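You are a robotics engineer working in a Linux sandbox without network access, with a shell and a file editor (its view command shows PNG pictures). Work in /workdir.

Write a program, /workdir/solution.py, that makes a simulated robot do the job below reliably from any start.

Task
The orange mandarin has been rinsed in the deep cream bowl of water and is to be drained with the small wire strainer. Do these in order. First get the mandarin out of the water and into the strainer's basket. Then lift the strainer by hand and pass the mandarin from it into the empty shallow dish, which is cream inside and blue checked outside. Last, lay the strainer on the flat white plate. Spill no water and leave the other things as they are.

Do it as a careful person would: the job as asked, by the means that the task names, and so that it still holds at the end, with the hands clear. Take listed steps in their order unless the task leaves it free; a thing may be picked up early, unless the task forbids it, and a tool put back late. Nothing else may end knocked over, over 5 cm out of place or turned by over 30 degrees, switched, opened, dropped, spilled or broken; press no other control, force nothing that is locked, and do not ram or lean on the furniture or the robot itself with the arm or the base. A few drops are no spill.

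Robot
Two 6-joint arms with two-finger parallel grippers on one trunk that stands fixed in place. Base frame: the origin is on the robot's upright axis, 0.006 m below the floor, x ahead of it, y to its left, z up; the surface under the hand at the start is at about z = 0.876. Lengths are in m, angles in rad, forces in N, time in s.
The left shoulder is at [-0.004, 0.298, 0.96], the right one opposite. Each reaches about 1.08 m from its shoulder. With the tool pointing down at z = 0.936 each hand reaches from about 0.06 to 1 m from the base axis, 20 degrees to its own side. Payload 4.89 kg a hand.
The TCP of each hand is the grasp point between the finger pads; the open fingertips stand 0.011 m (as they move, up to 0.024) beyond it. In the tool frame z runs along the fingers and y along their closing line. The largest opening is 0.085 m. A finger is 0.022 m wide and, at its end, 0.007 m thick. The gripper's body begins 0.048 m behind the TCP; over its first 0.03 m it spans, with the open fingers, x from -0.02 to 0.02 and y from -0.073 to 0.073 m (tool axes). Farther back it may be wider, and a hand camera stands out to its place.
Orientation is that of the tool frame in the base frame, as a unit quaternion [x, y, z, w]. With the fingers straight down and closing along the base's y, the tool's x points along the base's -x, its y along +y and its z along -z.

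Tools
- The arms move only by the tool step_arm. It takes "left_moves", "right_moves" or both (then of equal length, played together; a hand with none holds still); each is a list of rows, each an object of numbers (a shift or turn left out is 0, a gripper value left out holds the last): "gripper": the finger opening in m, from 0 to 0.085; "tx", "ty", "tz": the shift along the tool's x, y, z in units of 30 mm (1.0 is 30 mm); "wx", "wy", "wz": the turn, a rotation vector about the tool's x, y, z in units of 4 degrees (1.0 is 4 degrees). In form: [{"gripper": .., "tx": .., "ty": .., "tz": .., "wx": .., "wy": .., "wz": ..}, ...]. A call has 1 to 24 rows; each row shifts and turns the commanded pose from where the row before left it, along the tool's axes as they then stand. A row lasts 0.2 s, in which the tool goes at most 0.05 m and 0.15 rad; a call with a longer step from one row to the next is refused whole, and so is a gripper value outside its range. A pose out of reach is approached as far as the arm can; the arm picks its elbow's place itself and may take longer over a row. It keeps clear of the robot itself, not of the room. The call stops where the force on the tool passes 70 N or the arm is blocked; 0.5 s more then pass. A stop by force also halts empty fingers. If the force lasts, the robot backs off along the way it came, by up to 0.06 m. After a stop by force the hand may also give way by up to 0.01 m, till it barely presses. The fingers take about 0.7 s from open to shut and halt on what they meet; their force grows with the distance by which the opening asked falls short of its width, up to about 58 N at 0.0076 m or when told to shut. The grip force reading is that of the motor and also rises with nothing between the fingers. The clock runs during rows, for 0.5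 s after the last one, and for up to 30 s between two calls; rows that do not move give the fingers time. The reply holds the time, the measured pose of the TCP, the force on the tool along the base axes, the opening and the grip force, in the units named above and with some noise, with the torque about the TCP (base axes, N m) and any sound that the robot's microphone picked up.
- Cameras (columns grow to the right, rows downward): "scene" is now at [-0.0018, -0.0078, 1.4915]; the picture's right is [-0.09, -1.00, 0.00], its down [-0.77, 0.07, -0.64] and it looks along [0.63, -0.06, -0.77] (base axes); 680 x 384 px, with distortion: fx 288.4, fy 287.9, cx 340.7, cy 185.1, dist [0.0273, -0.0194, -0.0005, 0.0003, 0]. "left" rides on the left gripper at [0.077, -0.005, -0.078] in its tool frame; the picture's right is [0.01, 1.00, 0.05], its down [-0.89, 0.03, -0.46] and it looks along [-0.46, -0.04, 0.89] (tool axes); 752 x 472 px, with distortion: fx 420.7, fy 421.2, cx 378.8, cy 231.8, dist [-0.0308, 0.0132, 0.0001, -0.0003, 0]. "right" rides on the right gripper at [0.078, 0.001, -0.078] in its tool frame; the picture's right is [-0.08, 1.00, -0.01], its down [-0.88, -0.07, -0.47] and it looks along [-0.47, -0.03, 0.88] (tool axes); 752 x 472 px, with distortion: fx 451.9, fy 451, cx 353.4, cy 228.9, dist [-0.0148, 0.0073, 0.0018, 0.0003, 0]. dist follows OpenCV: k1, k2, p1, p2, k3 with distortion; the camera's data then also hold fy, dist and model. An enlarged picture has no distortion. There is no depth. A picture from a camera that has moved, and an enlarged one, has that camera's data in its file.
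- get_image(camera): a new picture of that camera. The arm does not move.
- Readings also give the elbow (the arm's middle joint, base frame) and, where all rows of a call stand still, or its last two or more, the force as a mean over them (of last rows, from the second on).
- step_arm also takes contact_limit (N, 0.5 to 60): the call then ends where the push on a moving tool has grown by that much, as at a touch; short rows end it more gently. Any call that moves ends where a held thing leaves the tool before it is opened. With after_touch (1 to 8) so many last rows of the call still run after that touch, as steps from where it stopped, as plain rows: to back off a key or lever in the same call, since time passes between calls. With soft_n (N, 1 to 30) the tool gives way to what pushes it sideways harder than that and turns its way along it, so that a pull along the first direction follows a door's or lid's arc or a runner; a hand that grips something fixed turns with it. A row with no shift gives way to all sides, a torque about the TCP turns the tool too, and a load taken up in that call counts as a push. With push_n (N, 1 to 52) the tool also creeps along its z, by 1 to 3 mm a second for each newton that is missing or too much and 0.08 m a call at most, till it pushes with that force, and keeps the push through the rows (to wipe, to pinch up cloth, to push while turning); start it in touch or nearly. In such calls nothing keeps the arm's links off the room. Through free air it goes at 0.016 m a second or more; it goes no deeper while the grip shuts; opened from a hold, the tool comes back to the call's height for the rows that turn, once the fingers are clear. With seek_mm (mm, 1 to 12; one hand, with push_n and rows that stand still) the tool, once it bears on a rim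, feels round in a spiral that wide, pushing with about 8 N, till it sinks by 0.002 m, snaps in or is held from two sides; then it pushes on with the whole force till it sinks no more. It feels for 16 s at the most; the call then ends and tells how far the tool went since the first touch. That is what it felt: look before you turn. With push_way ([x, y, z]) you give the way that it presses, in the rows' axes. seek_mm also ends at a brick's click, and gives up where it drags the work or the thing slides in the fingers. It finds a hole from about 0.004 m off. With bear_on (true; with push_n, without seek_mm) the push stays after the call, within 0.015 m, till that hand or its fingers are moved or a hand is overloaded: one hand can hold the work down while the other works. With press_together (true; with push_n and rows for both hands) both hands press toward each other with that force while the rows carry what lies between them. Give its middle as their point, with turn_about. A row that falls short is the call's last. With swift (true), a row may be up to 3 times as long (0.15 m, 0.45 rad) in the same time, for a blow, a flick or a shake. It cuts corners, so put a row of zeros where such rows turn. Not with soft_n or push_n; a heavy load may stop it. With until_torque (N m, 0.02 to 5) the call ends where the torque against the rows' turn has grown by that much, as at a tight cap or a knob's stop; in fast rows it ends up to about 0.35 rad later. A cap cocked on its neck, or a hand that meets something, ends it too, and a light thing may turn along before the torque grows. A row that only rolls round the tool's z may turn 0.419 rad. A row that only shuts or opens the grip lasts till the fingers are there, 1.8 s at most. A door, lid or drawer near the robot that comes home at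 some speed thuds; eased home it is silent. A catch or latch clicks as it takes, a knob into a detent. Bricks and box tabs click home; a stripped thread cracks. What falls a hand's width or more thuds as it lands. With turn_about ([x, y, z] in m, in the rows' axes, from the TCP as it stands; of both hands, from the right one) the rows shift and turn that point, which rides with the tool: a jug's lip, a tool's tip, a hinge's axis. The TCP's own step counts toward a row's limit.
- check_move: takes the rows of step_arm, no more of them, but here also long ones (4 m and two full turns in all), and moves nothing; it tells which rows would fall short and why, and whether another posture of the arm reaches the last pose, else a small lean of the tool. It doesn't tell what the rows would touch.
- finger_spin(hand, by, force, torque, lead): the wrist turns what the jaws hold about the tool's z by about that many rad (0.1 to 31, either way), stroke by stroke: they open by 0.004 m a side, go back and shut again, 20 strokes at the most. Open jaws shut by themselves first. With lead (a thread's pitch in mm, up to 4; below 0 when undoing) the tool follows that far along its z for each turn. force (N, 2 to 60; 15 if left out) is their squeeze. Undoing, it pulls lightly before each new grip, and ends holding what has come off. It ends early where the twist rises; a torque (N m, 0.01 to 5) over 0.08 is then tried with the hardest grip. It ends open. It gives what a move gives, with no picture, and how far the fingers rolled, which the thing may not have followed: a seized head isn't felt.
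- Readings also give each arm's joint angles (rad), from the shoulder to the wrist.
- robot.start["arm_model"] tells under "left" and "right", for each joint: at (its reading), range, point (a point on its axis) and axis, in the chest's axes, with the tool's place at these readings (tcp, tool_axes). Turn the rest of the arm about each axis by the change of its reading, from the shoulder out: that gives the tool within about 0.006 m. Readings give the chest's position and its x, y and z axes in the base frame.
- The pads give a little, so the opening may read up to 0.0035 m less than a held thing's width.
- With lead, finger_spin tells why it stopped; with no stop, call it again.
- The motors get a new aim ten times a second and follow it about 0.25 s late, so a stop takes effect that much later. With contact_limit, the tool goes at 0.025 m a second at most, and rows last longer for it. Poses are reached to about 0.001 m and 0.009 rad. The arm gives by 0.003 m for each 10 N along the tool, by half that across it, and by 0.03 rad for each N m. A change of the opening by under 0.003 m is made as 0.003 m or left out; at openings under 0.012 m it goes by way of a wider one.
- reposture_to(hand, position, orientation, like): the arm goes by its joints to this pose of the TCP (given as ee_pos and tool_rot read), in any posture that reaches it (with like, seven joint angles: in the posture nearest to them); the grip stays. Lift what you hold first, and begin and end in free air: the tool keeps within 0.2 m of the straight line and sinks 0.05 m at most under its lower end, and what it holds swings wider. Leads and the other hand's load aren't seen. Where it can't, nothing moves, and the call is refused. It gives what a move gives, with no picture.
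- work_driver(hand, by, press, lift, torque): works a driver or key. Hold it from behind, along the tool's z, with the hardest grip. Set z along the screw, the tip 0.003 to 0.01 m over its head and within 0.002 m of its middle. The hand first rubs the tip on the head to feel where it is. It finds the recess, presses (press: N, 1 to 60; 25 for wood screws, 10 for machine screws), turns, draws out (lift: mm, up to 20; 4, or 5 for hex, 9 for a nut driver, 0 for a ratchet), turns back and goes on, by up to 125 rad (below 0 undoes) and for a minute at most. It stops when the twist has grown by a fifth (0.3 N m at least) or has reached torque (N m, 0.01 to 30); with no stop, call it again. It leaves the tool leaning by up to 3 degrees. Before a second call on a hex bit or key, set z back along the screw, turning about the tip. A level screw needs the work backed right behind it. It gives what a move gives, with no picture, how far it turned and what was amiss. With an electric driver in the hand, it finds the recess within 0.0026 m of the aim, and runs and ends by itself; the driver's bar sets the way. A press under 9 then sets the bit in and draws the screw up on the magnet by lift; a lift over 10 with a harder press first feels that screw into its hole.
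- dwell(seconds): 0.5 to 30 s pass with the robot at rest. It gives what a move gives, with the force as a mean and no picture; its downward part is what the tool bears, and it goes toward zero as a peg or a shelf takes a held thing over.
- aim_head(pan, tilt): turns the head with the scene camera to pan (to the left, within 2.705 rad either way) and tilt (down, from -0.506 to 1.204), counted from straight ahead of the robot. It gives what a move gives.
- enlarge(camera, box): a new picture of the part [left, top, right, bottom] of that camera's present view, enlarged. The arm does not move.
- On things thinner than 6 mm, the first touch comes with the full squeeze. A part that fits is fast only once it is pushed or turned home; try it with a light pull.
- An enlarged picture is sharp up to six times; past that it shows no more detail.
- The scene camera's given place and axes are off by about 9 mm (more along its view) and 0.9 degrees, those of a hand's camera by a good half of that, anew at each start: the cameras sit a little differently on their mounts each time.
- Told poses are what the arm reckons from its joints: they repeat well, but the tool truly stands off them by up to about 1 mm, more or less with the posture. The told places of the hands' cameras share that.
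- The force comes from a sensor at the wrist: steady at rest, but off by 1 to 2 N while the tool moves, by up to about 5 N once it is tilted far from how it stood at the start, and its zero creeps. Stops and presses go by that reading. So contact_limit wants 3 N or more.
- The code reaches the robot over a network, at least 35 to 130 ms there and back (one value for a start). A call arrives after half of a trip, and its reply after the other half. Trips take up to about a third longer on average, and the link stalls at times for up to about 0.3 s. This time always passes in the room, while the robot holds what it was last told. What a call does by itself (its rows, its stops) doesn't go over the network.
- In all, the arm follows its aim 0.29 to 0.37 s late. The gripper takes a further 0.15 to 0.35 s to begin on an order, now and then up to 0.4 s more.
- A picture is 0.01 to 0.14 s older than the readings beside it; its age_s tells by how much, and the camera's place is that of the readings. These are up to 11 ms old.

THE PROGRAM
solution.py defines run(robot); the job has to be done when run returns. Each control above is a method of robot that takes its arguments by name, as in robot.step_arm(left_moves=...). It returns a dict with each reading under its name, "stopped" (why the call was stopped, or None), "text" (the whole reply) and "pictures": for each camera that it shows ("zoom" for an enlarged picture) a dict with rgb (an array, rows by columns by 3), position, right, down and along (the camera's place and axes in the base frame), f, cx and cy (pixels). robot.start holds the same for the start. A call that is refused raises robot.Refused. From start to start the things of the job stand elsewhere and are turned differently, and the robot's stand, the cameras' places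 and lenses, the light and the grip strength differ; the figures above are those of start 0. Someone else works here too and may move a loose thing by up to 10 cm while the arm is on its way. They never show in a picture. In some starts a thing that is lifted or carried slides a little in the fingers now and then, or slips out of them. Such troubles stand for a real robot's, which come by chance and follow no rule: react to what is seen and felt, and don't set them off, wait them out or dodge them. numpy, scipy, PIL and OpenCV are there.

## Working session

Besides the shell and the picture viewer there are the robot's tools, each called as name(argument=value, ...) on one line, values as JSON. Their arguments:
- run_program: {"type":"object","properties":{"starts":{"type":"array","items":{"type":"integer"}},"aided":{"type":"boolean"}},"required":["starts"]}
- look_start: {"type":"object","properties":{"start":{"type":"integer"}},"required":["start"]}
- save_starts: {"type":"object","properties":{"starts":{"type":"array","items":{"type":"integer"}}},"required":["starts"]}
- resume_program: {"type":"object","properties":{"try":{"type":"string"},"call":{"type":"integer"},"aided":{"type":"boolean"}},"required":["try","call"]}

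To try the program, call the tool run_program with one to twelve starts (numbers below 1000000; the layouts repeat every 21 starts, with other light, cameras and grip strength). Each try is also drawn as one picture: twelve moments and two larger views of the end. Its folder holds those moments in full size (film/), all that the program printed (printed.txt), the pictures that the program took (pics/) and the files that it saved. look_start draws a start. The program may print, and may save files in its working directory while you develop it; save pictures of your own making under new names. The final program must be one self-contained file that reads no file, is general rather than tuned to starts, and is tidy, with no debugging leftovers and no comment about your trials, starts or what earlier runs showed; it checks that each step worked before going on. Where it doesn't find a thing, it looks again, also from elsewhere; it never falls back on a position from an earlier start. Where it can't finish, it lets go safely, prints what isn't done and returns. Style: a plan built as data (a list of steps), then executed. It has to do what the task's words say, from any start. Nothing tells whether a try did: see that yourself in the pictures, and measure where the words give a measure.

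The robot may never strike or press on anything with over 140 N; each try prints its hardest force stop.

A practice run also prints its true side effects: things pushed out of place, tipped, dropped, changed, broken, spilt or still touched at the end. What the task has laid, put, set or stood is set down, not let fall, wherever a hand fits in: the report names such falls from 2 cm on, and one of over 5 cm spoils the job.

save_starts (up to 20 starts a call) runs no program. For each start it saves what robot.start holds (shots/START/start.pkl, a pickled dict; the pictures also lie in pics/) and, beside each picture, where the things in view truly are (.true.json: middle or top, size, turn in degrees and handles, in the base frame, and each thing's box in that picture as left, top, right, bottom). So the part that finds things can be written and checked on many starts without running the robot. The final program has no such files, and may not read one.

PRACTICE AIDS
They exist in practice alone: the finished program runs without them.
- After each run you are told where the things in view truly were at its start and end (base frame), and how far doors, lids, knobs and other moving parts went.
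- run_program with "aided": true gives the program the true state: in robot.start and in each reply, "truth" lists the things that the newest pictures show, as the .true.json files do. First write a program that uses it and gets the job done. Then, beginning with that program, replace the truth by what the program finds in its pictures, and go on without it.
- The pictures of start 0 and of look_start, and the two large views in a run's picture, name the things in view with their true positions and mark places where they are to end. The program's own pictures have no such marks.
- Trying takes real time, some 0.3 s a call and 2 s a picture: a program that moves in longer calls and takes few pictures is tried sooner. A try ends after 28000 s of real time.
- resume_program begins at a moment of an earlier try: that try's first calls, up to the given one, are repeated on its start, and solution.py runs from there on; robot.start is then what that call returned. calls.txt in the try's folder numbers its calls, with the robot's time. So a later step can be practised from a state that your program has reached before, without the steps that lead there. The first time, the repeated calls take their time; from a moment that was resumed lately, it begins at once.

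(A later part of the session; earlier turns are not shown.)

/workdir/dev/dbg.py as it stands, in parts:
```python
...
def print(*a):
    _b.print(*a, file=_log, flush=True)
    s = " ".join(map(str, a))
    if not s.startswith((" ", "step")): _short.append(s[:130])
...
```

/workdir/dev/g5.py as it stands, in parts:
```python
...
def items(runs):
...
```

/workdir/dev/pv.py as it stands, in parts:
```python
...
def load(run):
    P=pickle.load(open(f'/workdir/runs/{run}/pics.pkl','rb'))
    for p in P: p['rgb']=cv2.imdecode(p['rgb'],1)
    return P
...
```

```bash
cd /workdir/dev; cat p1_geom.py p2_shapes.py p5_hand.py; sed -n 300,308p p6_job.py
```

```text
import itertools
from collections import namedtuple

import cv2
import numpy as np
from scipy import ndimage
from scipy.optimize import least_squares
from scipy.spatial.transform import Rotation

X, Y, Z = np.eye(3)
DEG = np.pi / 180
HANDS = ("left", "right")


# ---------------------------------------------------------------- geometry
# Poses are 4 x 4 matrices; lengths are in m and angles in rad.

def unit(v):
    return v / (np.linalg.norm(v, axis=-1, keepdims=True) + 1e-12)


def wrap(angle):
    return (angle + np.pi) % (2 * np.pi) - np.pi


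def make_pose(position=(0, 0, 0), rotation=None):
    pose = np.eye(4)
    pose[:3, 3] = position
    if rotation is not None:
        pose[:3, :3] = rotation
    return pose


def shift(x=0.0, y=0.0, z=0.0):
    return make_pose((x, y, z))


def turn(rotvec):
    return make_pose(rotation=cv2.Rodrigues(np.asarray(rotvec, float))[0])


def inverse(pose):
    back = pose[:3, :3].T
    return make_pose(-back @ pose[:3, 3], back)


def place(pose):
    return pose[:3, 3]


def heading(pose):
    return np.arctan2(pose[1, 0], pose[0, 0])


def transform(pose, points):
    return np.asarray(points) @ pose[:3, :3].T + pose[:3, 3]


def turn_between(a, b):
    """Rotation vector from pose a to pose b, in the axes of a."""
    return Rotation.from_matrix(a[:3, :3].T @ b[:3, :3]).as_rotvec()


def apart(a, b):
    """Horizontal distance between two points."""
    return float(np.hypot(a[0] - b[0], a[1] - b[1]))


# ---------------------------------------------------------------- shapes
# An outline is an array of short strokes (n x 2 x 3) in the thing's own frame.

def polyline(corners, spacing):
    strokes = []
    for a, b in zip(corners, corners[1:]):
        n = max(1, round(np.linalg.norm(np.subtract(b, a)) / spacing))
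        points = np.linspace(a, b, n + 1)
        strokes += zip(points, points[1:])
    return np.array(strokes)


def circle(radius, n=48):
    angles = np.linspace(0, 2 * np.pi, n + 1)
    return polyline(radius * np.stack([np.cos(angles), np.sin(angles), 0 * angles], 1), 1.0)


def mirrored(*parts):
    half = np.concatenate(parts)
    return np.concatenate([half, half * [1, -1, 1]])


OPEN_FINGERS = mirrored(*(polyline(edge, spacing) for edge, spacing in (
    ([(-0.006, 0.0427, 0.0104), (0.006, 0.0427, 0.0104)], 0.002),
    ([(-0.011, 0.0427, 0.005), (-0.011, 0.0427, -0.016)], 0.003),
    ([(0.010, 0.0432, 0.0084), (0.010, 0.0488, 0.0084)], 0.0007),
    ([(0.011, 0.0493, 0.006), (0.011, 0.0493, -0.020)], 0.003),
    ([(0.011, 0.0442, 0.006), (0.011, 0.0442, -0.020)], 0.005),
    ([(0.011, 0.0427, 0.006), (0.011, 0.0427, -0.020)], 0.005))))

# The strainer's frame lies in the middle of its rim: z out of the basket, the handle along -x.
BASKET_RADIUS = 0.0337
STRAINER_RIM = circle(BASKET_RADIUS, 36)
STRAINER_HANDLE = mirrored(polyline([(-0.037, 0.0097, -0.0015), (-0.056, 0.0061, -0.0015), (-0.134, 0.008, -0.0005),
                                     (-0.1405, 0.0057, -0.0005), (-0.143, 0, -0.0005)], 0.005))
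STRAINER_EAR = mirrored(polyline([(0.037, 0.0073, -0.003), (0.0435, 0.0067, -0.003), (0.0465, 0.004, -0.003),
                                  (0.0465, 0, -0.003)], 0.005))
STRAINER = np.concatenate([STRAINER_RIM, STRAINER_HANDLE, STRAINER_EAR])
BASKET_BODY = np.concatenate([circle(radius, 12)[:, 0] - depth * Z for radius, depth in (
    (0.036, -0.002), (0.036, 0.004), (0.030, 0.018), (0.025, 0.028), (0.016, 0.035), (0.004, 0.037))])
STRAINER_BODY = np.concatenate([BASKET_BODY, STRAINER_HANDLE[::2, 1] - 0.001 * Z, STRAINER_EAR[:, 1] - 0.001 * Z])
HANDLE_SLOPE = 14 * DEG
STRAINER_LYING = shift(z=0.038) @ turn(-HANDLE_SLOPE * Y)

Vessel = namedtuple("Vessel", "radius height floor")
VESSELS = {"bowl": Vessel(0.0747, 0.066, 0.008), "dish": Vessel(0.066, 0.030, 0.004), "plate": Vessel(0.095, 0.020, 0.006)}
FRUIT_RADIUS, FRUIT_HALF_HEIGHT = 0.0305, 0.023
FRUIT_SEAT = np.array([0, 0, 0.011])
FRUIT_BODY = np.concatenate([circle(0.03, 8)[:, 0], circle(0.018, 8)[:, 0] - FRUIT_HALF_HEIGHT * Z])


def fingertip_reach(opening):
    """How far the fingertips stand beyond the TCP."""
    return float(np.interp(opening, (0.018, 0.04, 0.06, 0.075, 0.085), (0.024, 0.0224, 0.019, 0.015, 0.011)))


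def hand_parts(opening):
    """Corner points, in the tool's frame, of each finger, each linkage, the palm and the camera."""
    def slab(x, y, z):
        return list(itertools.product(x, y, [z]))

    half, tip, pad = opening / 2, fingertip_reach(opening), (-0.011, 0.011)
    finger = np.array(slab(pad, (half, half + 0.008), tip) + slab(pad, (half, half + 0.015), tip - 0.02)
                      + slab(pad, (half, half + 0.015), tip - 0.04))
    link = np.array(slab(pad, (half, half + 0.03), tip - 0.042) + slab((-0.02, 0.02), (half, 0.06 + 0.3 * half), -0.045))
    palm = np.concatenate([circle(0.043, 6)[:, 0] + depth * Z for depth in (-0.075, -0.14)])
    camera = np.array([corner for z in (-0.07, -0.11) for corner in slab((0.06, 0.11), (-0.022, 0.022), z)])
    return [finger, finger * [1, -1, 1], link, link * [1, -1, 1], palm, camera]


# ---------------------------------------------------------------- arms

Pace = namedtuple("Pace", "stride swing")  # shift and turn per row
BRISK, CAREFUL, GENTLE = Pace(0.04, 0.13), Pace(0.022, 0.09), Pace(0.012, 0.06)
SLOW, CREEP = Pace(0.005, 0.04), Pace(0.0012, 0.02)
FINGERS_DOWN = turn(np.pi * Y)
PARKING = {"left": (0.38, 0.48), "right": (0.36, -0.62)}
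Load = namedtuple("Load", "name pose body")  # what a hand holds, its pose in the tool's frame, and its hull


class Setback(Exception):
    """A step didn't go as planned; the plan may take it up again."""


class Link:
    """The robot with its latest readings."""

    def __init__(self, robot):
        self.robot = robot
        self.readings = dict(robot.start)

    def call(self, control, **arguments):
        try:
            reply = getattr(self.robot, control)(**arguments)
        except self.robot.Refused as refusal:
            raise Setback(f"{control} was refused: {refusal}") from refusal
        self.readings.update(reply)
        return reply

    def picture(self, camera, box=None):
        if box is None:
            return self.call("get_image", camera=camera)["pictures"][camera]
        return self.call("enlarge", camera=camera, box=[int(value) for value in box])["pictures"]["zoom"]


class Arm:
    """Closed-form geometry of an arm with its elbow up and its wrist as at the start."""

    MAX_ROLL = 2.9

    def __init__(self, model, chest):
        points, axes = np.array(model["point"]), np.array(model["axis"])

        def span(a, b):
            return np.linalg.norm(np.cross(points[b] - points[a], axes[1]))

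        self.base = points[0] + chest
        self.offset = (points[5] - points[0]) @ axes[1]
        self.stretch = span(1, 3) + span(3, 4)
        self.neck = (points[6] - points[5]) @ axes[5]
        self.hand = np.linalg.norm(points[5] + self.neck * axes[5] - model["tcp"])

    def posture(self, tool):
        """Strain (infinite out of reach), roll of the last joint, and the places of the three wrist joints."""
        pointing = tool[:3, 2]
        wrist = place(tool) - self.hand * pointing
        out = wrist - self.base
        bearing = np.arctan2(out[1], out[0]) - np.arcsin(self.offset / max(np.hypot(*out[:2]), 0.2))
        across = np.array([-np.sin(bearing), np.cos(bearing), 0])
        ahead = unit(np.cross(pointing, across))
        knuckle = wrist - abs(self.neck) * ahead
        forearm = knuckle - self.offset * across
        roll = np.arctan2(tool[:3, 1] @ ahead, -tool[:3, 0] @ ahead)
        slack = self.stretch - np.linalg.norm(forearm - self.base)
        sideways = abs(pointing @ across)
        if slack < 0.012 or np.hypot(*out[:2]) < 0.24 or sideways > 0.9 or abs(roll) > self.MAX_ROLL:
            strain = np.inf
        else:
            strain = 2 * max(0, 1 - slack / 0.1) ** 2 + sideways ** 4 + (roll / self.MAX_ROLL) ** 8 + 0.02 * roll ** 2
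        return strain, roll, np.array([wrist, knuckle, forearm])

    def strain(self, poses):
        """The worst strain along a way; infinite if the last joint would have to jump."""
        strains, rolls, _ = zip(*map(self.posture, poses))
        return np.inf if np.abs(np.diff(rolls)).max(initial=0) > np.pi else max(strains)

    def route(self, start, goal, height):
        """Poses up, across at that height or above, and down, turning the way that the joints allow."""
        a, b = (shift(z=max(0, height - pose[2, 3])) @ pose for pose in (start, goal))
        twist = (b @ inverse(a))[:2, :2]
        short = np.arctan2(twist[1, 0] - twist[0, 1], twist[0, 0] + twist[1, 1])
        at_ease = self.base + 0.55 * unit(((place(a) + place(b)) / 2 - self.base) * [1, 1, 0])
        at_ease[2] = max(a[2, 3], b[2, 3])
        steps = np.linspace(0, 1, 31)
        for yaw in (short, short - np.copysign(2 * np.pi, short)):
            tilt = turn_between(turn(yaw * Z) @ a, b)
            for begin, end in ((place(a), place(b)), (place(a), at_ease), (at_ease, place(b)), (at_ease, at_ease)):
                turning = [make_pose(begin + t * (end - begin), (turn(t * yaw * Z) @ a @ turn(t * tilt))[:3, :3])
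                           for t in steps]
                if np.isfinite(self.strain(turning[1:] + [b, goal])):
                    return [a, *turning, b, goal]
        raise Setback("the arm has no way to that pose")


class Hand:
    def __init__(self, link, side):
        self.link, self.side = link, side
        self.arm = Arm(link.readings["arm_model"][side], np.array(link.readings["chest position"]))
        self.load = None
        self.correction = np.eye(4)
        view = View(link.picture(side))
        self.mount = inverse(self.tool) @ view.camera
        top_ray = view.rays([(view.centre[0], 0)])[0] @ self.tool[:3, :3]
        past_fingers = unit(np.array([0.011, self.mount[1, 3], 0.011]) - place(self.mount))
        self.gaze = unit(top_ray + past_fingers)

    @property
    def tool(self):
        readings = self.link.readings
        return make_pose(readings[self.side + "_ee_pos"], Rotation.from_quat(readings[self.side + "_tool_rot"]).as_matrix())

    @property
    def opening(self):
        return self.link.readings[self.side + "_grip_width"]

    @property
    def squeeze(self):
        return self.link.readings[self.side + "_grasp_force"]

    def hull(self):
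        """Points of the hand and its load, in the tool's frame."""
        held = [transform(self.load.pose, self.load.body)] if self.load else []
        return np.concatenate(hand_parts(self.opening) + held)

    def view(self):
        view = View(self.link.picture(self.side), self.correction)
        for part in hand_parts(self.opening)[:4]:
            view.hide(view.project(transform(self.tool, part)))
        return view

    def calibrate(self):
        """Correct the camera's told pose by the open fingers; tells whether they were clearly seen."""
        view = View(self.link.picture(self.side))
        error, support = mounting_error(view, self.tool)
        self.mount = error @ inverse(self.tool) @ view.camera
        self.correction = inverse(view.camera) @ self.tool @ self.mount
        return support > 0.85

    def play(self, rows, **options):
        for i in range(0, len(rows), 24):
            stopped = self.link.call("step_arm", **{self.side + "_moves": rows[i:i + 24]}, **options)["stopped"]
            if stopped:
                return stopped
        return None

    def set_opening(self, opening):
        self.play([{"gripper": float(np.clip(opening, 0, 0.085))}])

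    def follow(self, poses, pace, **options):
        """Go through the poses, easing in and out; returns why the robot stopped early, or None."""
        poses = [self.tool, *poses]
        legs = [(place(b) - place(a), turn_between(a, b)) for a, b in zip(poses, poses[1:])]
        marks = np.cumsum([0] + [max(np.linalg.norm(way) / pace.stride, np.linalg.norm(spin) / pace.swing, 1e-6)
                                 for way, spin in legs])
        ramp = [0.25, 0.6] if pace.stride > SLOW.stride else []
        progress = np.cumsum(ramp + [1] * int(marks[-1] + 1 - 2 * sum(ramp)) + ramp[::-1])
        rows, before = [], poses[0]
        for where in np.interp(progress / progress[-1] * marks[-1], marks, np.arange(len(poses))):
            i = min(int(where), len(legs) - 1)
            pose = shift(*legs[i][0] * (where - i)) @ poses[i] @ turn(legs[i][1] * (where - i))
            values = [*place(inverse(before) @ pose) / 0.03, *turn_between(before, pose) / (4 * DEG)]
            rows.append(dict(zip(("tx", "ty", "tz", "wx", "wy", "wz"), map(float, values))))
            before = pose
        return self.play(rows, **options)

    def move(self, poses, pace, **options):
        """Like follow, for ways on which nothing should be met."""
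        stopped = self.follow(poses, pace, **options)
        if stopped:
            raise Setback(stopped)
        if np.linalg.norm(place(self.tool) - place(poses[-1])) > 0.012:
            raise Setback(f"the {self.side} hand fell short")

    def lower_to_touch(self, pose):
        """Creep toward the pose; tells whether something was touched on the way."""
        return self.follow([pose], CREEP, contact_limit=3) is not None


            tool = shift(-0.014) @ turn(tilt * Y) @ inverse(grip)
            points = transform(tool, hull)
            surface = np.interp(np.hypot(points[:, 0], points[:, 1]), (0.033, dish.radius), (dish.floor, dish.height))
            way.append(shift(z=(surface - points[:, 2]).max() + 0.004) @ tool)
        hover = shift(0.055, 0, HEADROOM + 0.037) @ inverse(grip)
        options = []
        for spin in (shift(*centre) @ turn(yaw * Z) for yaw in COMPASS):
            hemmed_in = np.mean(self.clutter.lookup(heights, transform(spin, np.outer((0.09, 0.12, 0.16), X))) != 0)
            options.append(self.rate(hand, spin @ hover, [spin @ pose for pose in way], hull, heights, 0.6 * hemmed_in))
```

```bash
cd /workdir/dev; cat p3_view.py p4_find.py dbg.py; cat ed.py pv.py ga.py
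```

```text
# ---------------------------------------------------------------- pictures

class View:
    """A picture with its camera."""

    def __init__(self, picture, correction=None):
        self.rgb = np.asarray(picture["rgb"], np.float32)
        axes = Rotation.from_matrix(np.array([picture[k] for k in ("right", "down", "along")]).T)
        self.camera = make_pose(picture["position"], axes.as_matrix())
        if correction is not None:
            self.camera = self.camera @ correction
        self.focal = np.array([picture["f"], picture.get("fy", picture["f"])])
        self.centre = np.array([picture["cx"], picture["cy"]])
        self.dist = np.array(picture.get("dist", np.zeros(5)), float)
        tone = cv2.GaussianBlur(np.log(self.rgb + 0.3 * np.median(self.rgb) + 5), (0, 0), 0.9)
        gx, gy = cv2.Sobel(tone, -1, 1, 0), cv2.Sobel(tone, -1, 0, 1)
        power = (gx * gx + gy * gy).sum(2) + 1e-9
        # Edge contrast in units of the picture's grain, and edge direction as a doubled angle.
        self.contrast = np.sqrt(power) / max(float(np.sqrt(np.median(power))), 0.02)
        self.direction = np.dstack([(gx * gx - gy * gy).sum(2), 2 * (gx * gy).sum(2)]) / power[..., None]
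        self.colour = self.white_balanced()
        red, green, blue = np.moveaxis(self.colour, 2, 0)
        self.hue = (green - blue) / np.maximum(red - blue, 0.01)
        orange = (blue < 0.47 * red) & (self.hue > 0.17) & (self.hue < 0.72) & (red > 0.25)
        self.orange = cv2.morphologyEx(orange.astype(np.uint8), cv2.MORPH_OPEN, np.ones((3, 3)))
        self.clear = np.pad(np.ones(np.subtract(orange.shape, 6), np.uint8), 3)

    def white_balanced(self):
        """The picture, scaled so that its usual pale colour is (1, 1, 1)."""
        smooth = cv2.GaussianBlur(self.rgb, (0, 0), 1.0) + 1
        some = smooth.reshape(-1, 3)[::7]
        pale = (some.min(1) > 0.55 * some.max(1)) & (some.mean(1) > 0.5 * some.mean())
        return smooth / np.median(some[pale] if pale.any() else some, 0)

    def project(self, points):
        local = transform(inverse(self.camera), points)
        depth = np.maximum(local[..., 2], 1e-3)
        x, y = local[..., 0] / depth, local[..., 1] / depth
        k1, k2, p1, p2, k3 = self.dist
        r2 = np.minimum(x * x + y * y, 2.5)
        gain = 1 + r2 * (k1 + r2 * (k2 + r2 * k3))
        return np.stack([x * gain + 2 * p1 * x * y + p2 * (r2 + 2 * x * x),
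                         y * gain + 2 * p2 * x * y + p1 * (r2 + 2 * y * y)], -1) * self.focal + self.centre

    def rays(self, pixels):
        bent = ((np.asarray(pixels, float) - self.centre) / self.focal).reshape(-1, 1, 2)
        flat = cv2.undistortPoints(bent, np.eye(3), self.dist)[:, 0]
        return unit(np.column_stack([flat, np.ones(len(flat))])) @ self.camera[:3, :3].T

    def pixels_per_metre(self, point):
        return self.focal[0] / max(transform(inverse(self.camera), point)[2], 0.05)

    def hide(self, pixels):
        """Mark the hull of these pixels as covered by something near."""
        hull = cv2.convexHull(np.clip(pixels, -5000, 5000).astype(np.int32).reshape(-1, 1, 2))
        cv2.fillConvexPoly(self.clear, hull, 0)
        cv2.polylines(self.clear, [hull], True, 0, 5)

    def shows(self, pixels):
        return self.sample(self.clear, pixels) > 0

    def sample(self, image, pixels):
        """Values of an image at pixels (... x n x 2); zero outside the picture."""
        grid = pixels.reshape(-1, pixels.shape[-2], 2).astype(np.float32)
        values = [cv2.remap(image, grid[i:i + 30000], None, cv2.INTER_LINEAR) for i in range(0, len(grid), 30000)]
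        return np.concatenate(values).reshape(pixels.shape[:-1] + image.shape[2:])

    def edges(self, blur, levelled):
        """Field of oriented edges; levelled, every clear edge counts the same."""
        weight = self.contrast ** 2 / (self.contrast ** 2 + 12) if levelled else self.contrast
        return cv2.GaussianBlur(self.direction * weight[..., None], (0, 0), max(blur, 0.3))

    def strokes(self, outline):
        """Middles and normals, in the picture, of an outline's strokes."""
        ends = self.project(outline)
        along = unit(ends[..., 1, :] - ends[..., 0, :])
        return ends.mean(-2), along[..., ::-1] * [1, -1]

    def response(self, field, pixels, normals):
        value = self.sample(field, pixels)
        nx, ny = normals[..., 0], normals[..., 1]
        return value[..., 0] * (nx * nx - ny * ny) + value[..., 1] * 2 * nx * ny


Fit = namedtuple("Fit", "pose scale support")


def fit_outline(view, outline, guess, spread, reach=0.006, width=0.001):
    """Pull an outline onto the picture's edges.

    spread tells how far the guess may be off: shift (3) and turn (3) in its own axes, and scale.
    The result's support is the share of the visible strokes that then lie on an edge.
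    """
    spread = np.array(spread, float)
    zoom = view.pixels_per_metre(place(guess))
    field = view.edges(width * zoom, levelled=False)
    slack = max(1.0, 0.8 * width * zoom)

    def posed(x):
        d = x * spread
        return guess @ shift(*d[:3]) @ turn(d[3:6]), 1 + d[6]

    def strokes(x):
        pose, scale = posed(x)
        return view.strokes(transform(pose, outline * scale))

    def nearest_edges(x, span):
        middles, normals = strokes(x)
        offsets = np.linspace(-1, 1, 41) * max(span * zoom, 3 * slack)
        profile = view.response(field, middles[:, None] + offsets[:, None] * normals[:, None], normals[:, None])
        crest = (profile[:, 1:-1] >= profile[:, :-2]) & (profile[:, 1:-1] > profile[:, 2:])
        profile = np.maximum(profile[:, 1:-1] * crest, 0)
        best = (np.sqrt(profile) * np.exp(-(offsets[1:-1] / offsets[-1]) ** 2)).argmax(1)
        weight = np.clip((profile[np.arange(len(best)), best] - 1.0) / 2.0, 0, 1) * view.shows(middles)
        return middles, normals, offsets[best + 1], weight

    x = np.zeros(7)
    for span in (reach, reach * 0.6, reach * 0.35, reach * 0.2):
        middles, normals, gaps, weight = nearest_edges(x, span)

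        def misfit(trial):
            miss = (((strokes(trial)[0] - middles) * normals).sum(1) - gaps) / max(slack, 0.25 * span * zoom)
            return np.concatenate([weight * np.sign(miss) * np.sqrt(np.log1p(4 * miss * miss)), trial])

        x = least_squares(misfit, x, max_nfev=15).x
    middles, _, gaps, weight = nearest_edges(x, 0.0)
    shown = max(view.shows(middles).sum(), len(outline) / 4)
    return Fit(*posed(x), float((weight * (np.abs(gaps) < 1.6 * slack)).sum() / shown))


def mounting_error(view, tool):
    """Correction of a hand camera's told pose, in the tool's frame, from where it sees the open fingers."""
    span = np.arange(-0.012, 0.0121, 0.001)
    shifts = np.array(list(itertools.product(span, span, span[::2])))
    middles, normals = view.strokes(transform(tool, OPEN_FINGERS + shifts[:, None, None]))
    scores = view.response(view.edges(2.0, levelled=True), middles, normals).mean(1)
    best = shifts[scores.argmax()]
    fit = fit_outline(view, OPEN_FINGERS, tool @ shift(*best), (0.005,) * 3 + (0.3 * DEG,) * 3 + (0,), 0.0015, 0.0001)
    return inverse(fit.pose) @ tool, fit.support


# ---------------------------------------------------------------- finding things

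WORK_AREA = ((0.24, 1.06), (-0.66, 0.72))
STRAINER_SPREAD = (0.01, 0.01, 0.002, 0.08, 0.12, 0.1, 0.01)
RIM_SPREAD = (0.01, 0.01, 0, 0, 0, 0, 0.015)
GOOD_SUPPORT = 0.6


def plane_grid(region, level, step):
    xs, ys = np.meshgrid(*(np.arange(low, high, step) for low, high in region), indexing="ij")
    return np.stack([xs, ys, np.full(xs.shape, level)], -1)


def around(point, radius):
    return [(value - radius, value + radius) for value in point[:2]]


def match(view, field, outlines):
    """Mean edge response of placed outlines (... x n x 2 x 3) over their visible strokes."""
    middles, normals = view.strokes(outlines)
    shown = view.shows(middles)
    return (view.response(field, middles, normals) * shown).sum(-1) / np.maximum(shown.sum(-1), 0.6 * shown.shape[-1])


def best_places(view, outlines, region, level, count, step=0.004):
    """Places on the plane z = level where one of the outlines matches best, the best first."""
    grid = plane_grid(region, level, step)
    shown = ndimage.binary_dilation(view.shows(view.project(grid)), iterations=12)
    if not shown.any():
        return []
    cells = grid[shown]
    field = view.edges(0.7 * step * view.pixels_per_metre(cells.mean(0)), levelled=True)
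    scores = np.zeros(shown.shape)
    for outline in outlines:
        chunks = np.array_split(cells, len(cells) // 2000 + 1)
        scores[shown] = np.maximum(scores[shown],
                                   np.concatenate([match(view, field, c[:, None, None] + outline) for c in chunks]))
    peaks = (scores == ndimage.maximum_filter(scores, 5)) & (scores > 0.05)
    return grid[peaks][np.argsort(-scores[peaks])[:count]]


def best_fit(fits):
    sound = [fit for fit in fits if fit.support > GOOD_SUPPORT and abs(fit.scale - 1) < 0.07]
    return max(sound, key=lambda fit: fit.support, default=None)


def find_strainer(view, region, level, guess=None):
    """Fit of the strainer near the guess, or else anywhere in the region; None if it isn't seen."""
    def turned(outline, n):
        return np.array([transform(turn(2 * np.pi * k / n * Z) @ STRAINER_LYING, outline) for k in range(n)])

    def fitted(pose):
        return fit_outline(view, STRAINER, pose, STRAINER_SPREAD)

    def rocked(pose):
        return shift(*place(pose)) @ turn(heading(pose) * Z)

    fits = [] if guess is None else [fitted(guess), fitted(rocked(guess))]
    if any(fit.support > 0.75 for fit in fits):
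        return best_fit(fits)
    whole = turned(STRAINER, 120)
    starts = []
    for point in best_places(view, turned(circle(BASKET_RADIUS, 18), 4), region, level, 20):
        field = view.edges(0.002 * view.pixels_per_metre(point), levelled=True)
        rim, wires = (match(view, field, part + point) for part in np.split(whole, [len(STRAINER_RIM)], 1))
        scores = np.minimum(rim, wires) + (rim + wires) / 2
        starts.append((scores.max(), shift(*point) @ turn(2 * np.pi * scores.argmax() / len(whole) * Z)))
    starts.sort(key=lambda start: -start[0])
    poses = [pose @ STRAINER_LYING for _, pose in starts[:3]]
    return best_fit(fits + [fitted(pose) for pose in poses + [rocked(pose) for pose in poses[:1]]])


def is_pale_inside(view, vessel, rim):
    """Whether the inside of a rim is evenly pale, against the counter round it."""
    def colours(radii, depth):
        pixels = view.project(transform(rim, np.concatenate([circle(r * vessel.radius)[:, 0] for r in radii]) - depth * Z))
        return np.log(view.sample(view.colour, pixels)[view.shows(pixels)]).mean(1)

    inside, outside = colours((0.45, 0.6, 0.75, 0.88), 0), colours((1.3, 1.5, 1.7), vessel.height)
    if min(len(inside), len(outside)) < 8:
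        return False
    return np.median(inside) > np.median(outside) - 0.1 and np.subtract(*np.percentile(inside, (75, 25))) < 0.4


def find_vessel(view, name, region, level, guess=None):
    """Fit of a vessel's rim near the guess, or else anywhere in the region; None if it isn't seen."""
    def fitted(point):
        return fit_outline(view, circle(vessel.radius), shift(*point[:2], top), RIM_SPREAD, width=0.0012)

    vessel = VESSELS[name]
    top = level + vessel.height
    fits = [] if guess is None else [fitted(place(guess))]
    if any(fit.support > 0.8 for fit in fits):
        return best_fit(fits)
    fits += map(fitted, best_places(view, [circle(vessel.radius, 30)], region, top, 4))
    return best_fit([fit for fit in fits if name == "bowl" or is_pale_inside(view, vessel, fit.pose)])


class Sighting(namedtuple("Sighting", "origin ray sine hull")):
    """The cone under which a camera sees a round orange thing; sine is that of its half angle."""

    def at_height(self, z):
        return self.origin + self.ray * (z - self.origin[2]) / min(self.ray[2], -0.05)

    def radius_at(self, point):
        return self.sine * np.linalg.norm(point - self.origin)


def orange_sightings(view):
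    sightings = []
    for contour in cv2.findContours(view.orange, cv2.RETR_EXTERNAL, cv2.CHAIN_APPROX_NONE)[0]:
        if cv2.contourArea(contour) < 120:
            continue
        filled = cv2.fillConvexPoly(np.zeros_like(view.orange), cv2.convexHull(contour), 1)
        peel = (filled & view.orange) > 0
        hull = cv2.findContours(filled, cv2.RETR_EXTERNAL, cv2.CHAIN_APPROX_NONE)[0][0][:, 0]
        free = view.shows(hull)
        if peel.sum() < 0.55 * filled.sum() or not 0.24 < np.median(view.hue[peel]) < 0.64 or free.mean() < 0.25:
            continue
        rays = view.rays(hull[free])
        axis = np.linalg.lstsq(rays, np.ones(len(rays)), rcond=None)[0]
        sine = np.sqrt(max(1 - 1 / (axis @ axis), 1e-9))
        if np.linalg.norm(np.cross(rays, unit(axis)), axis=1).std() < 0.14 * sine:
            sightings.append(Sighting(place(view.camera), unit(axis), sine, hull))
    return sightings


def find_mandarin(view, level):
    """Sighting of an orange thing as large as the mandarin, were its middle at that level; or None."""
    def misfit(sighting):
        point = sighting.at_height(level)
        inside = all(low < value < high for value, (low, high) in zip(point, WORK_AREA))
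        return abs(sighting.radius_at(point) / (0.95 * FRUIT_RADIUS) - 1) if inside else 1

    return min((s for s in orange_sightings(view) if misfit(s) < 0.22), key=misfit, default=None)


class Clutter:
    """Where the counter was seen to be bare, and how high things may stand elsewhere."""

    STEP = 0.005
    UNKNOWN = 0.10

    def __init__(self):
        self.cells = plane_grid(WORK_AREA, 0.0, self.STEP)
        self.sheets = []

    def add(self, view, level, things):
        """Note the large, smooth, counter-coloured stretches of a picture; the last few pictures count."""
        tint = np.log(view.colour)
        plain = (view.contrast < 3.5) & (tint.mean(2) > -0.9) & (np.ptp(tint, axis=2) < 0.4) & (view.clear > 0)
        plain = cv2.blur(plain.astype(np.float32), (5, 5))
        sheet = ndimage.binary_opening(view.sample(plain, view.project(self.cells + level * Z)) > 0.9, iterations=3)
        labels = ndimage.label(sheet)[0]
        areas = np.bincount(labels[sheet], minlength=1) * self.STEP ** 2
        sheet &= (areas > max(0.012, areas.max() / 4))[labels]
        if "strainer" in things:
            for along, radius in ((0, 0.065), (-0.07, 0.04), (-0.125, 0.04)):
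                sheet |= self.distances(transform(things["strainer"], along * X)) < radius
        if "mandarin" in things:
            sheet |= self.distances(place(things["mandarin"])) < 0.055
        self.sheets = self.sheets[-5:] + [sheet]

    def heights(self, things):
        """Heights over the counter: zero where it is bare, below zero in front of its edge."""
        bare = np.any(self.sheets, 0)
        heights = np.where(bare, 0.0, self.UNKNOWN)
        if bare.any():
            counter = cv2.fillConvexPoly(np.zeros(bare.shape, np.uint8), cv2.convexHull(cv2.findNonZero(np.uint8(bare))), 1)
            heights[(counter.cumsum(0) < 3) & counter.any(0)] = -1
        for margin, name in itertools.product((0.035, 0.008), ("plate", "dish", "bowl")):
            if name in things:
                within = self.distances(place(things[name])) < VESSELS[name].radius + margin
                heights[within & ((heights > 0) | (margin < 0.01))] = VESSELS[name].height
        return heights

    def room(self, heights):
        """Distance of each cell from whatever isn't bare counter."""
        return ndimage.distance_transform_edt(np.pad(heights == 0, 1))[1:-1, 1:-1] * self.STEP

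    def distances(self, point):
        return np.linalg.norm(self.cells[..., :2] - point[:2], axis=-1)

    def lookup(self, heights, points):
        index = np.round((points[:, :2] - self.cells[0, 0, :2]) / self.STEP).astype(int)
        return heights[tuple(np.clip(index, 0, np.subtract(heights.shape, 1)).T)]

    def risk(self, heights, points):
        """How much these points (z from the counter) crowd what stands there; unknown things may be tall."""
        top = self.lookup(heights, points)
        touching = (top > 0) * np.clip((top + 0.01 - points[:, 2]) / 0.02, 0, 1)
        looming = (top == self.UNKNOWN) * np.clip((0.3 - points[:, 2]) / 0.2, 0, 1)
        return float(touching.sum() + 0.1 * looming.sum())




# ======== development logging
import builtins as _b, pickle as _pk, time as _tm, traceback as _tb
_log = open("log.txt", "w"); _T = {}; _pics = []; _short = []
_KEYS = {"mandarin": "mandarin", "tea strainer": "strainer", "checked dish": "dish", "side plate": "plate", "cereal bowl": "bowl"}
def print(*a):
    _b.print(*a, file=_log, flush=True)
    s = " ".join(map(str, a))
    if not s.startswith((" ", "step")): _short.append(s[:130])
def _f(v, k=1e3): return "[" + " ".join("%.1f" % (x * k) for x in v) + "]"
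_call = Link.call
def _c(self, control, **kw):
    r = _call(self, control, **kw); self.n = getattr(self, "n", 0) + 1
    for t in r.get("truth") or []:
        n = _KEYS.get(t["name"])
        if n:
            o = _T.get(n)
            if o is None or np.abs(np.subtract(o["centre"], t["centre"])).max() > 0.0015 or abs(o["tilt"] - t["tilt"]) > 1:
                print("      truth", n, t["centre"], "yaw", t["yaw"], "tilt", t["tilt"])
            _T[n] = t
    if control == "step_arm":
        h = "left" if "left_moves" in kw else "right"
        print("    #%d t%.0f %s rows %d" % (self.n, r["t"], h, len(kw[h + "_moves"])), r[h + "_ee_pos"], "w", r[h + "_grip_width"], r[h + "_grasp_force"], "F", r[h + "_force"], "q6", r[h + "_joint angles"][-1], (r["stopped"] or "")[:90], *[l for l in r["text"].split("\n") if "sound" in l or "heard" in l or "thud" in l])
    for p in (r.get("pictures") or {}).values():
        _pics.append(dict(p, n=self.n, cam=kw.get("camera"), read={k: v for k, v in self.readings.items() if k not in ("pictures", "truth", "arm_model")}, T=dict(_T)))
        print("    #%d pic %d %s" % (self.n, len(_pics) - 1, kw.get("camera")))
    return r
Link.call = _c
_bf = best_fit; _last = [None]
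def best_fit(fits):
    _last[0] = [(round(f.support, 2), round(float(f.scale), 2)) for f in fits]; return _bf(fits)
_spot = Job.spot
def _s(self, view, name, *a, **k):
    _last[0] = None; ok = _spot(self, view, name, *a, **k); e = ""
    if ok:
        P = self.things[name]; c = transform(P, [-0.0475, 0, -0.0035]) if name == "strainer" else place(P)
        e = _f(c) + (" err " + _f(c - _T[name]["centre"]) if name in _T else "")
        if name == "strainer": e += " ypr " + _f(Rotation.from_matrix(P[:3, :3]).as_euler("ZYX"), 1 / DEG)
        if name == "mandarin": e += " in %s" % (self.mandarin_in,)
    print("  spot", name, ok, e, _last[0]); return ok
Job.spot = _s
def _wrapgrip(fn):
    def w(self, view):
        _last[0] = None; r = fn(self, view); L = self.hand.load; P = self.hand.tool @ L.pose
        c = transform(P, [-0.0475, 0, -0.0035]) if L.name == "strainer" else place(P)
        print("  grip", L.name, _f(place(L.pose)), _f(Rotation.from_matrix((turn(np.pi * X) @ L.pose)[:3, :3]).as_euler("YZX"), 1 / DEG) if L.name == "strainer" else "", "err " + _f(c - _T[L.name]["centre"]) if L.name in _T else "", _last[0]); return r
    return w
Job.check_fruit_grip = _wrapgrip(Job.check_fruit_grip); Job.measure_strainer_grip = _wrapgrip(Job.measure_strainer_grip)
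_ch = cheapest
def cheapest(options, what):
    o = _ch(options, what); print("  choose", what, o.hand.side, "%.2f" % o.cost, "of", sum(np.isfinite(x.cost) for x in options)); return o
_run = run
def run(robot):
    t0 = _tm.process_time()
    try: _run(robot)
    except Exception: print("CRASH", _tb.format_exc()); _b.print(_tb.format_exc()[-600:])
    finally:
        for p in _pics: p["rgb"] = cv2.imencode(".png", np.ascontiguousarray(p["rgb"]))[1]
        _pk.dump(_pics, open("pics.pkl", "wb")); _b.print(" | ".join(_short)[-700:], "| cpu %.0f pics %d" % (_tm.process_time() - t0, len(_pics)))
def sub(fn, *pairs):
    s=open(fn).read()
    for a,b in zip(pairs[::2],pairs[1::2]):
        assert s.count(a)==1,(s.count(a),a)
        s=s.replace(a,b)
    open(fn,'w').write(s)
def block(fn,start,end,new):
    s=open(fn).read(); assert s.count(start)==1,(s.count(start),start)
    i=s.index(start); j=len(s) if end is None else s.index(end,i+1)
    open(fn,'w').write(s[:i]+new+s[j:])
import sys,pickle,cv2,numpy as np
from mont import mont
def load(run):
    P=pickle.load(open(f'/workdir/runs/{run}/pics.pkl','rb'))
    for p in P: p['rgb']=cv2.imdecode(p['rgb'],1)
    return P
if __name__=='__main__':
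    P=load(sys.argv[1]); ids=[int(a) for a in sys.argv[2:]]
    mont([P[i]['rgb'] for i in ids],'/tmp/m.png',2 if len(ids)<=4 else 3,752 if len(ids)<=4 else 560,472 if len(ids)<=4 else 352,[str(i) for i in ids])
import json,sys,glob,collections
R=[json.loads(l) for l in open(glob.glob('/workdir/runs/%s*/g.txt'%sys.argv[1])[0])]
C=collections.defaultdict(lambda:[0,0])
for k,style,step,depth,T,a,b,m in R:
    ev=bool(a[3] or b[3] or a[0]<T-.5 or a[1]>depth*3.3+7)
    if ev: print(k,style,step,depth,T,a[:3],a[3][10:17],a[4],b[:3],b[3][10:17],m)
    for key in (style,('s',step),('d',depth)): C[key][0]+=ev; C[key][1]+=1
print(len(R),dict(C)); print([r[4]+r[3] for r in R[::10]])
```

```bash
cd /workdir; cat > solution.py <<'E'
import numpy as np, json
def run(robot):
    h='left' if robot.start['left_ee_pos'][2]<1.0 else 'right'
    st={'t':robot.start['t']}; f=open('g.txt','w'); rng=np.random.default_rng(2)
    def go(rows,**kw):
        r=robot.step_arm(**{h+'_moves':rows},**kw); dt=r['t']-st['t']; st['t']=r['t']; st['r']=r
        return [round(r[h+'_grip_width']*1e3,1),r[h+'_grasp_force'],round(dt,1),(r['stopped'] or '')[:60],r[h+'_force']]
    W=60.5
    for k in range(200):
        step=float(rng.choice([66,77])); depth=float(rng.choice([4,5,6])); style=str(rng.choice(['single','ramp']))
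        T=W-depth
        go([{'gripper':step/1e3}])
        if style=='single': a=go([{'gripper':T/1e3}])
        else: a=go([{'gripper':float(v)/1e3} for v in np.arange(T,step-3,4.0)[::-1]])
        b=go([{}]*3)
        print(json.dumps([k,style,step,depth,round(T,2),a,b,0]),file=f,flush=True)
        if a[3] or b[3]: W=T+b[1]/3.2+.2 if b[1]>.5 else T-.3
        if W<35: break
    f.close()
E
```

```text
(no output)
```

resume_program(try="010_start4", call=29, aided=true)

```text
start 4: the program ran to its end; ended at 1119 s after 600 calls; force stops 0; side effects: mandarin broken; mandarin is still touched; picture: runs/019_start4/film.png
truly, at the start (base frame, m): mandarin middle [0.493, 0.228, 0.9], turned -97.0 degrees; tea strainer middle [0.455, -0.2, 0.893], turned 156.0 degrees; checked dish middle [0.415, 0.047, 0.885], turned 176.0 degrees; side plate middle [0.781, 0.357, 0.879], turned 150.0 degrees; cereal bowl middle [0.493, 0.228, 0.903], turned -97.0 degrees; tea bag middle [0.644, 0.226, 0.872]; tea bag middle [0.645, 0.291, 0.872]; enamel mug middle [0.679, 0.134, 0.909], turned -174.0 degrees; sponge middle [0.647, -0.431, 0.886]; enamel mug middle [0.671, -0.027, 0.909], turned -131.0 degrees; milk pan middle [0.735, -0.305, 0.916], turned 133.0 degrees; linen drawer middle [0.526, -0.217, 0.74], slid to 0.0 (shut 0.0, open 0.36)
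truly, at the end (base frame, m): mandarin middle [0.491, 0.224, 0.9], turned -107.0 degrees; tea strainer middle [0.455, -0.2, 0.893], turned 156.0 degrees; checked dish middle [0.415, 0.047, 0.885], turned 176.0 degrees; side plate middle [0.781, 0.357, 0.879], turned 150.0 degrees; cereal bowl middle [0.494, 0.228, 0.903], turned -97.0 degrees; tea bag middle [0.644, 0.226, 0.872]; tea bag middle [0.645, 0.291, 0.872]; enamel mug middle [0.679, 0.134, 0.909], turned -174.0 degrees; utensil drawer middle [0.498, 0.458, 0.74], slid to 0.0 (shut 0.0, open 0.36); enamel mug middle [0.671, -0.027, 0.909], turned -131.0 degrees; sugar bowl middle [0.875, 0.133, 0.9], turned -68.0 degrees; sugar bowl lid middle [0.875, 0.133, 0.941], turned -68.0 degrees; draining board middle [0.621, -0.65, 0.874], turned -87.0 degrees
truly, parts that move: linen drawer slides from 0 (shut) to 360 (open) mm: 0 at the start, 0 to 0 on the way, 0 at the end; utensil drawer slides from 0 (shut) to 360 (open) mm: 0 at the start, 0 to 0 on the way, 0 at the end
```

```bash
cd /workdir/dev; python3 ga.py 019; head -14 ../runs/019*/g.txt | cut -c1-140
```

```text
2 single 66.0 4.0 56.5 [53.9, 32.3, 1.3]  [-0.2, -0.7, 5.9] [57.2, 0.0, 0.8]  row 3  0
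4 ramp 77.0 4.0 52.2 [51.7, 38.0, 2.1]  [-0.3, -0.3, 2.2] [56.8, 1.5, 0.8]  row 3  0
32 ramp 66.0 4.0 48.87 [49.9, 17.5, 1.9]  [-0.3, 0.1, 1.0] [49.9, 4.2, 1.3]  row 3  0
97 single 66.0 4.0 46.38 [48.4, 0.0, 2.4]  [-0.1, 0.1, 0.0] [48.4, 5.7, 0.5]  row 1  0
200 {'single': [2, 98], ('s', 77.0): [1, 93], ('d', 4.0): [4, 69], 'ramp': [2, 102], ('s', 66.0): [3, 107], ('d', 5.0): [0, 67], ('d', 6.0): [0, 64]}
[60.5, 52.87, 52.87, 52.87, 50.38, 50.38, 50.38, 50.38, 50.38, 50.38, 48.36, 48.36, 48.36, 48.36, 48.36, 48.36, 48.36, 48.36, 48.36, 48.36]
[0, "single", 77.0, 4.0, 56.5, [58.7, 7.8, 1.5, "", [0.2, -0.3, 1.0]], [58.7, 7.6, 1.3, "", [0.1, -0.2, 1.4]], 0]
[1, "ramp", 66.0, 5.0, 55.5, [57.6, 12.8, 2.4, "", [-0.2, -0.4, 0.6]], [57.6, 13.3, 1.3, "", [-0.3, -0.4, 0.4]], 0]
[2, "single", 66.0, 4.0, 56.5, [53.9, 32.3, 1.3, "", [-0.2, -0.7, 5.9]], [57.2, 0.0, 0.8, "stopped in row 3 (left hand): the held thing left
[3, "ramp", 77.0, 6.0, 50.2, [52.8, 14.1, 3.1, "", [0.4, 0.4, 2.3]], [52.8, 13.3, 1.3, "", [0.4, 0.4, 2.2]], 0]
[4, "ramp", 77.0, 4.0, 52.2, [51.7, 38.0, 2.1, "", [-0.3, -0.3, 2.2]], [56.8, 1.5, 0.8, "stopped in row 3 (left hand): the held thing left t
[5, "single", 66.0, 5.0, 47.87, [50.4, 15.5, 2.2, "", [-1.3, 0.2, 3.4]], [50.4, 14.9, 1.3, "", [-0.8, 0.0, 3.3]], 0]
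[6, "single", 66.0, 5.0, 47.87, [50.4, 13.0, 1.9, "", [-0.4, 0.4, 1.4]], [50.4, 12.4, 1.4, "", [-0.6, 0.3, 1.4]], 0]
[7, "single", 77.0, 4.0, 48.87, [51.3, 8.0, 1.5, "", [-0.2, -0.2, 1.9]], [51.3, 8.3, 1.3, "", [-0.3, -0.2, 2.3]], 0]
[8, "ramp", 77.0, 5.0, 47.87, [50.4, 12.2, 3.3, "", [0.1, 0.6, 0.4]], [50.4, 12.3, 1.4, "", [0.1, 0.4, 0.8]], 0]
[9, "single", 77.0, 6.0, 46.87, [49.9, 19.4, 1.5, "", [-0.6, -0.2, 2.1]], [49.9, 20.2, 1.3, "", [-0.2, -0.2, 2.2]], 0]
[10, "ramp", 66.0, 5.0, 47.87, [50.4, 12.5, 2.8, "", [-0.4, -0.1, 0.1]], [50.4, 12.4, 1.3, "", [-0.5, -0.4, 0.3]], 0]
[11, "ramp", 77.0, 6.0, 46.87, [49.9, 16.7, 3.5, "", [0.0, 0.3, 3.5]], [49.9, 16.8, 1.3, "", [0.0, 0.1, 3.1]], 0]
[12, "single", 66.0, 5.0, 47.87, [50.4, 12.9, 2.4, "", [-0.1, 0.1, 0.3]], [50.4, 12.7, 1.3, "", [-0.3, 0.2, 0.0]], 0]
[13, "single", 66.0, 4.0, 48.87, [51.3, 8.3, 1.3, "", [0.1, -0.2, 0.7]], [51.3, 7.7, 1.3, "", [-0.1, -0.1, 0.9]], 0]
```

```bash
cd /workdir; python3 - <<'E'
import json,glob
S={}
for f in sorted(glob.glob('shots/*/pics/*.true.json')):
    d=json.load(open(f)); L=d if isinstance(d,list) else d.get('things',d)
    for t in L:
        if t['name']=='mandarin': S[int(f.split('/')[1])]=t
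print({k:v['size'] for k,v in sorted(S.items())}); print(S[0])
E
cat > solution.py <<'E'
import numpy as np, json
def run(robot):
    h='left' if robot.start['left_ee_pos'][2]<1.0 else 'right'
    st={'t':robot.start['t']}; f=open('g.txt','w')
    def go(rows,**kw):
        r=robot.step_arm(**{h+'_moves':rows},**kw); dt=r['t']-st['t']; st['t']=r['t']; st['r']=r
        return [round(r[h+'_grip_width']*1e3,1),r[h+'_grasp_force'],(r['stopped'] or '')[:60]]
    for T in [54.5,54,53.5,53,52.5,52,51.5,51,50.5,50,49,48,47]:
        go([{'gripper':.07}]); a=go([{'gripper':T/1e3}]); b=go([{}]*20)
        go([{'gripper':.07}]); c=go([{'gripper':.055},{},{},{}])
        m=[{k:v for k,v in t.items() if k not in('box','name','centre')} for t in st['r']['truth'] if t['name']=='mandarin']
        print(T,a,b,c,file=f,flush=True)
    print(m,file=f)
    f.close()
E
```

```text
{0: [0.062, 0.062, 0.046], 1: [0.062, 0.062, 0.046], 2: [0.062, 0.062, 0.046], 3: [0.062, 0.062, 0.046], 4: [0.062, 0.062, 0.046], 5: [0.062, 0.062, 0.046], 6: [0.062, 0.062, 0.046], 7: [0.062, 0.062, 0.046], 8: [0.062, 0.062, 0.046], 9: [0.062, 0.062, 0.046], 10: [0.062, 0.062, 0.046], 11: [0.062, 0.062, 0.046], 12: [0.062, 0.062, 0.046], 13: [0.062, 0.062, 0.046], 14: [0.062, 0.062, 0.046], 15: [0.062, 0.062, 0.046], 16: [0.062, 0.062, 0.046], 17: [0.062, 0.062, 0.046], 18: [0.062, 0.062, 0.046], 19: [0.062, 0.062, 0.046], 20: [0.062, 0.062, 0.046]}
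{'name': 'mandarin', 'centre': [0.522, 0.158, 0.907], 'size': [0.062, 0.062, 0.046], 'yaw': -112.0, 'tilt': 0, 'foot_top_z': [0.884, 0.93], 'box': [241, 170, 266, 191]}
```

resume_program(try="010_start4", call=29, aided=true)

```text
start 4: the program ran to its end; ended at 202 s after 65 calls; force stops 0; side effects: mandarin broken; the hand isn't clear of mandarin; picture: runs/020_start4/film.png
truly, at the start (base frame, m): mandarin middle [0.493, 0.228, 0.9], turned -97.0 degrees; tea strainer middle [0.455, -0.2, 0.893], turned 156.0 degrees; checked dish middle [0.415, 0.047, 0.885], turned 176.0 degrees; side plate middle [0.781, 0.357, 0.879], turned 150.0 degrees; cereal bowl middle [0.493, 0.228, 0.903], turned -97.0 degrees; tea bag middle [0.644, 0.226, 0.872]; tea bag middle [0.645, 0.291, 0.872]; enamel mug middle [0.679, 0.134, 0.909], turned -174.0 degrees; sponge middle [0.647, -0.431, 0.886]; enamel mug middle [0.671, -0.027, 0.909], turned -131.0 degrees; milk pan middle [0.735, -0.305, 0.916], turned 133.0 degrees; linen drawer middle [0.526, -0.217, 0.74], slid to 0.0 (shut 0.0, open 0.36)
truly, at the end (base frame, m): mandarin middle [0.492, 0.226, 0.9], turned -101.0 degrees; tea strainer middle [0.455, -0.2, 0.893], turned 156.0 degrees; checked dish middle [0.415, 0.047, 0.885], turned 176.0 degrees; side plate middle [0.781, 0.357, 0.879], turned 150.0 degrees; cereal bowl middle [0.493, 0.228, 0.903], turned -97.0 degrees; tea bag middle [0.644, 0.226, 0.872]; tea bag middle [0.645, 0.291, 0.872]; enamel mug middle [0.679, 0.134, 0.909], turned -174.0 degrees; utensil drawer middle [0.498, 0.458, 0.74], slid to 0.0 (shut 0.0, open 0.36); enamel mug middle [0.671, -0.027, 0.909], turned -131.0 degrees; sugar bowl middle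 [0.875, 0.133, 0.9], turned -68.0 degrees; sugar bowl lid middle [0.875, 0.133, 0.941], turned -68.0 degrees; draining board middle [0.621, -0.65, 0.874], turned -87.0 degrees
truly, parts that move: linen drawer slides from 0 (shut) to 360 (open) mm: 0 at the start, 0 to 0 on the way, 0 at the end; utensil drawer slides from 0 (shut) to 360 (open) mm: 0 at the start, 0 to 0 on the way, 0 at the end
```

```bash
cd /workdir/dev; cat ../runs/020*/g.txt | cut -c1-400
```

```text
54.5 [57.6, 14.4, ''] [57.6, 15.2, ''] [57.6, 12.8, '']
54 [57.2, 16.4, ''] [57.2, 15.5, ''] [57.6, 12.7, '']
53.5 [56.8, 15.1, ''] [56.8, 14.6, ''] [57.2, 8.7, '']
53 [56.3, 16.6, ''] [56.3, 16.3, ''] [57.2, 9.4, '']
52.5 [55.7, 18.4, ''] [55.7, 18.5, ''] [56.8, 7.4, '']
52 [54.8, 14.7, ''] [54.8, 14.5, ''] [56.1, 6.8, '']
51.5 [54.3, 19.2, ''] [54.3, 18.8, ''] [56.3, 5.7, '']
51 [54.3, 20.4, ''] [54.3, 20.0, ''] [56.3, 5.4, '']
50.5 [53.9, 17.5, ''] [53.9, 17.6, ''] [56.8, 0.0, 'stopped in row 4 (left hand): the held thing left the tool; ']
50 [52.4, 12.2, ''] [52.4, 12.1, ''] [55.2, 0.8, '']
49 [51.9, 16.2, ''] [51.9, 15.9, ''] [55.7, 0.1, '']
48 [51.7, 19.7, ''] [51.7, 18.9, ''] [54.8, 0.4, '']
47 [51.3, 24.6, ''] [51.3, 24.4, ''] [55.2, 0.0, '']
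[{'size': [0.062, 0.062, 0.046], 'yaw': -101.0, 'tilt': 0, 'foot_top_z': [0.877, 0.923]}]
```

```bash
cd /workdir; cat > solution.py <<'E'
import numpy as np, json
def run(robot):
    h='left' if robot.start['left_ee_pos'][2]<1.0 else 'right'
    def go(rows,**kw):
        r=robot.step_arm(**{h+'_moves':rows},**kw)
        return [round(r[h+'_grip_width']*1e3,1),r[h+'_grasp_force'],(r['stopped'] or '')[:6]]
    for T in [53]*3:
        a=go([{'gripper':T/1e3}]); b=go([{}]*20); go([{'gripper':.077}])
        print(T,a,b)
    print(go([{'gripper':.055}]),go([{'gripper':.077}]))
E
```

```text
(no output)
```

resume_program(try="010_start4", call=29, aided=true)

```text
start 4: the program ran to its end; ended at 79 s after 11 calls; force stops 0; side effects: the hand isn't clear of mandarin; picture: runs/021_start4/film.png
truly, at the start (base frame, m): mandarin middle [0.493, 0.228, 0.9], turned -97.0 degrees; tea strainer middle [0.455, -0.2, 0.893], turned 156.0 degrees; checked dish middle [0.415, 0.047, 0.885], turned 176.0 degrees; side plate middle [0.781, 0.357, 0.879], turned 150.0 degrees; cereal bowl middle [0.493, 0.228, 0.903], turned -97.0 degrees; tea bag middle [0.644, 0.226, 0.872]; tea bag middle [0.645, 0.291, 0.872]; enamel mug middle [0.679, 0.134, 0.909], turned -174.0 degrees; sponge middle [0.647, -0.431, 0.886]; enamel mug middle [0.671, -0.027, 0.909], turned -131.0 degrees; milk pan middle [0.735, -0.305, 0.916], turned 133.0 degrees; linen drawer middle [0.526, -0.217, 0.74], slid to 0.0 (shut 0.0, open 0.36)
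truly, at the end (base frame, m): mandarin middle [0.492, 0.228, 0.9], turned -97.0 degrees; tea strainer middle [0.455, -0.2, 0.893], turned 156.0 degrees; checked dish middle [0.415, 0.047, 0.885], turned 176.0 degrees; side plate middle [0.781, 0.357, 0.879], turned 150.0 degrees; cereal bowl middle [0.493, 0.228, 0.903], turned -97.0 degrees; tea bag middle [0.644, 0.226, 0.872]; tea bag middle [0.645, 0.291, 0.872]; enamel mug middle [0.679, 0.134, 0.909], turned -174.0 degrees; utensil drawer middle [0.498, 0.458, 0.74], slid to 0.0 (shut 0.0, open 0.36); enamel mug middle [0.671, -0.027, 0.909], turned -131.0 degrees; sugar bowl middle [0.875, 0.133, 0.9], turned -68.0 degrees; sugar bowl lid middle [0.875, 0.133, 0.941], turned -68.0 degrees; draining board middle [0.621, -0.65, 0.874], turned -87.0 degrees
truly, parts that move: linen drawer slides from 0 (shut) to 360 (open) mm: 0 at the start, 0 to 0 on the way, 0 at the end; utensil drawer slides from 0 (shut) to 360 (open) mm: 0 at the start, 0 to 0 on the way, 0 at the end
53 [56.1, 15.7, ''] [56.1, 16.2, '']
53 [56.1, 16.0, ''] [56.1, 15.6, '']
53 [56.1, 15.6, ''] [56.1, 15.6, '']
[57.2, 6.1, ''] [77.7, 0.0, '']
```

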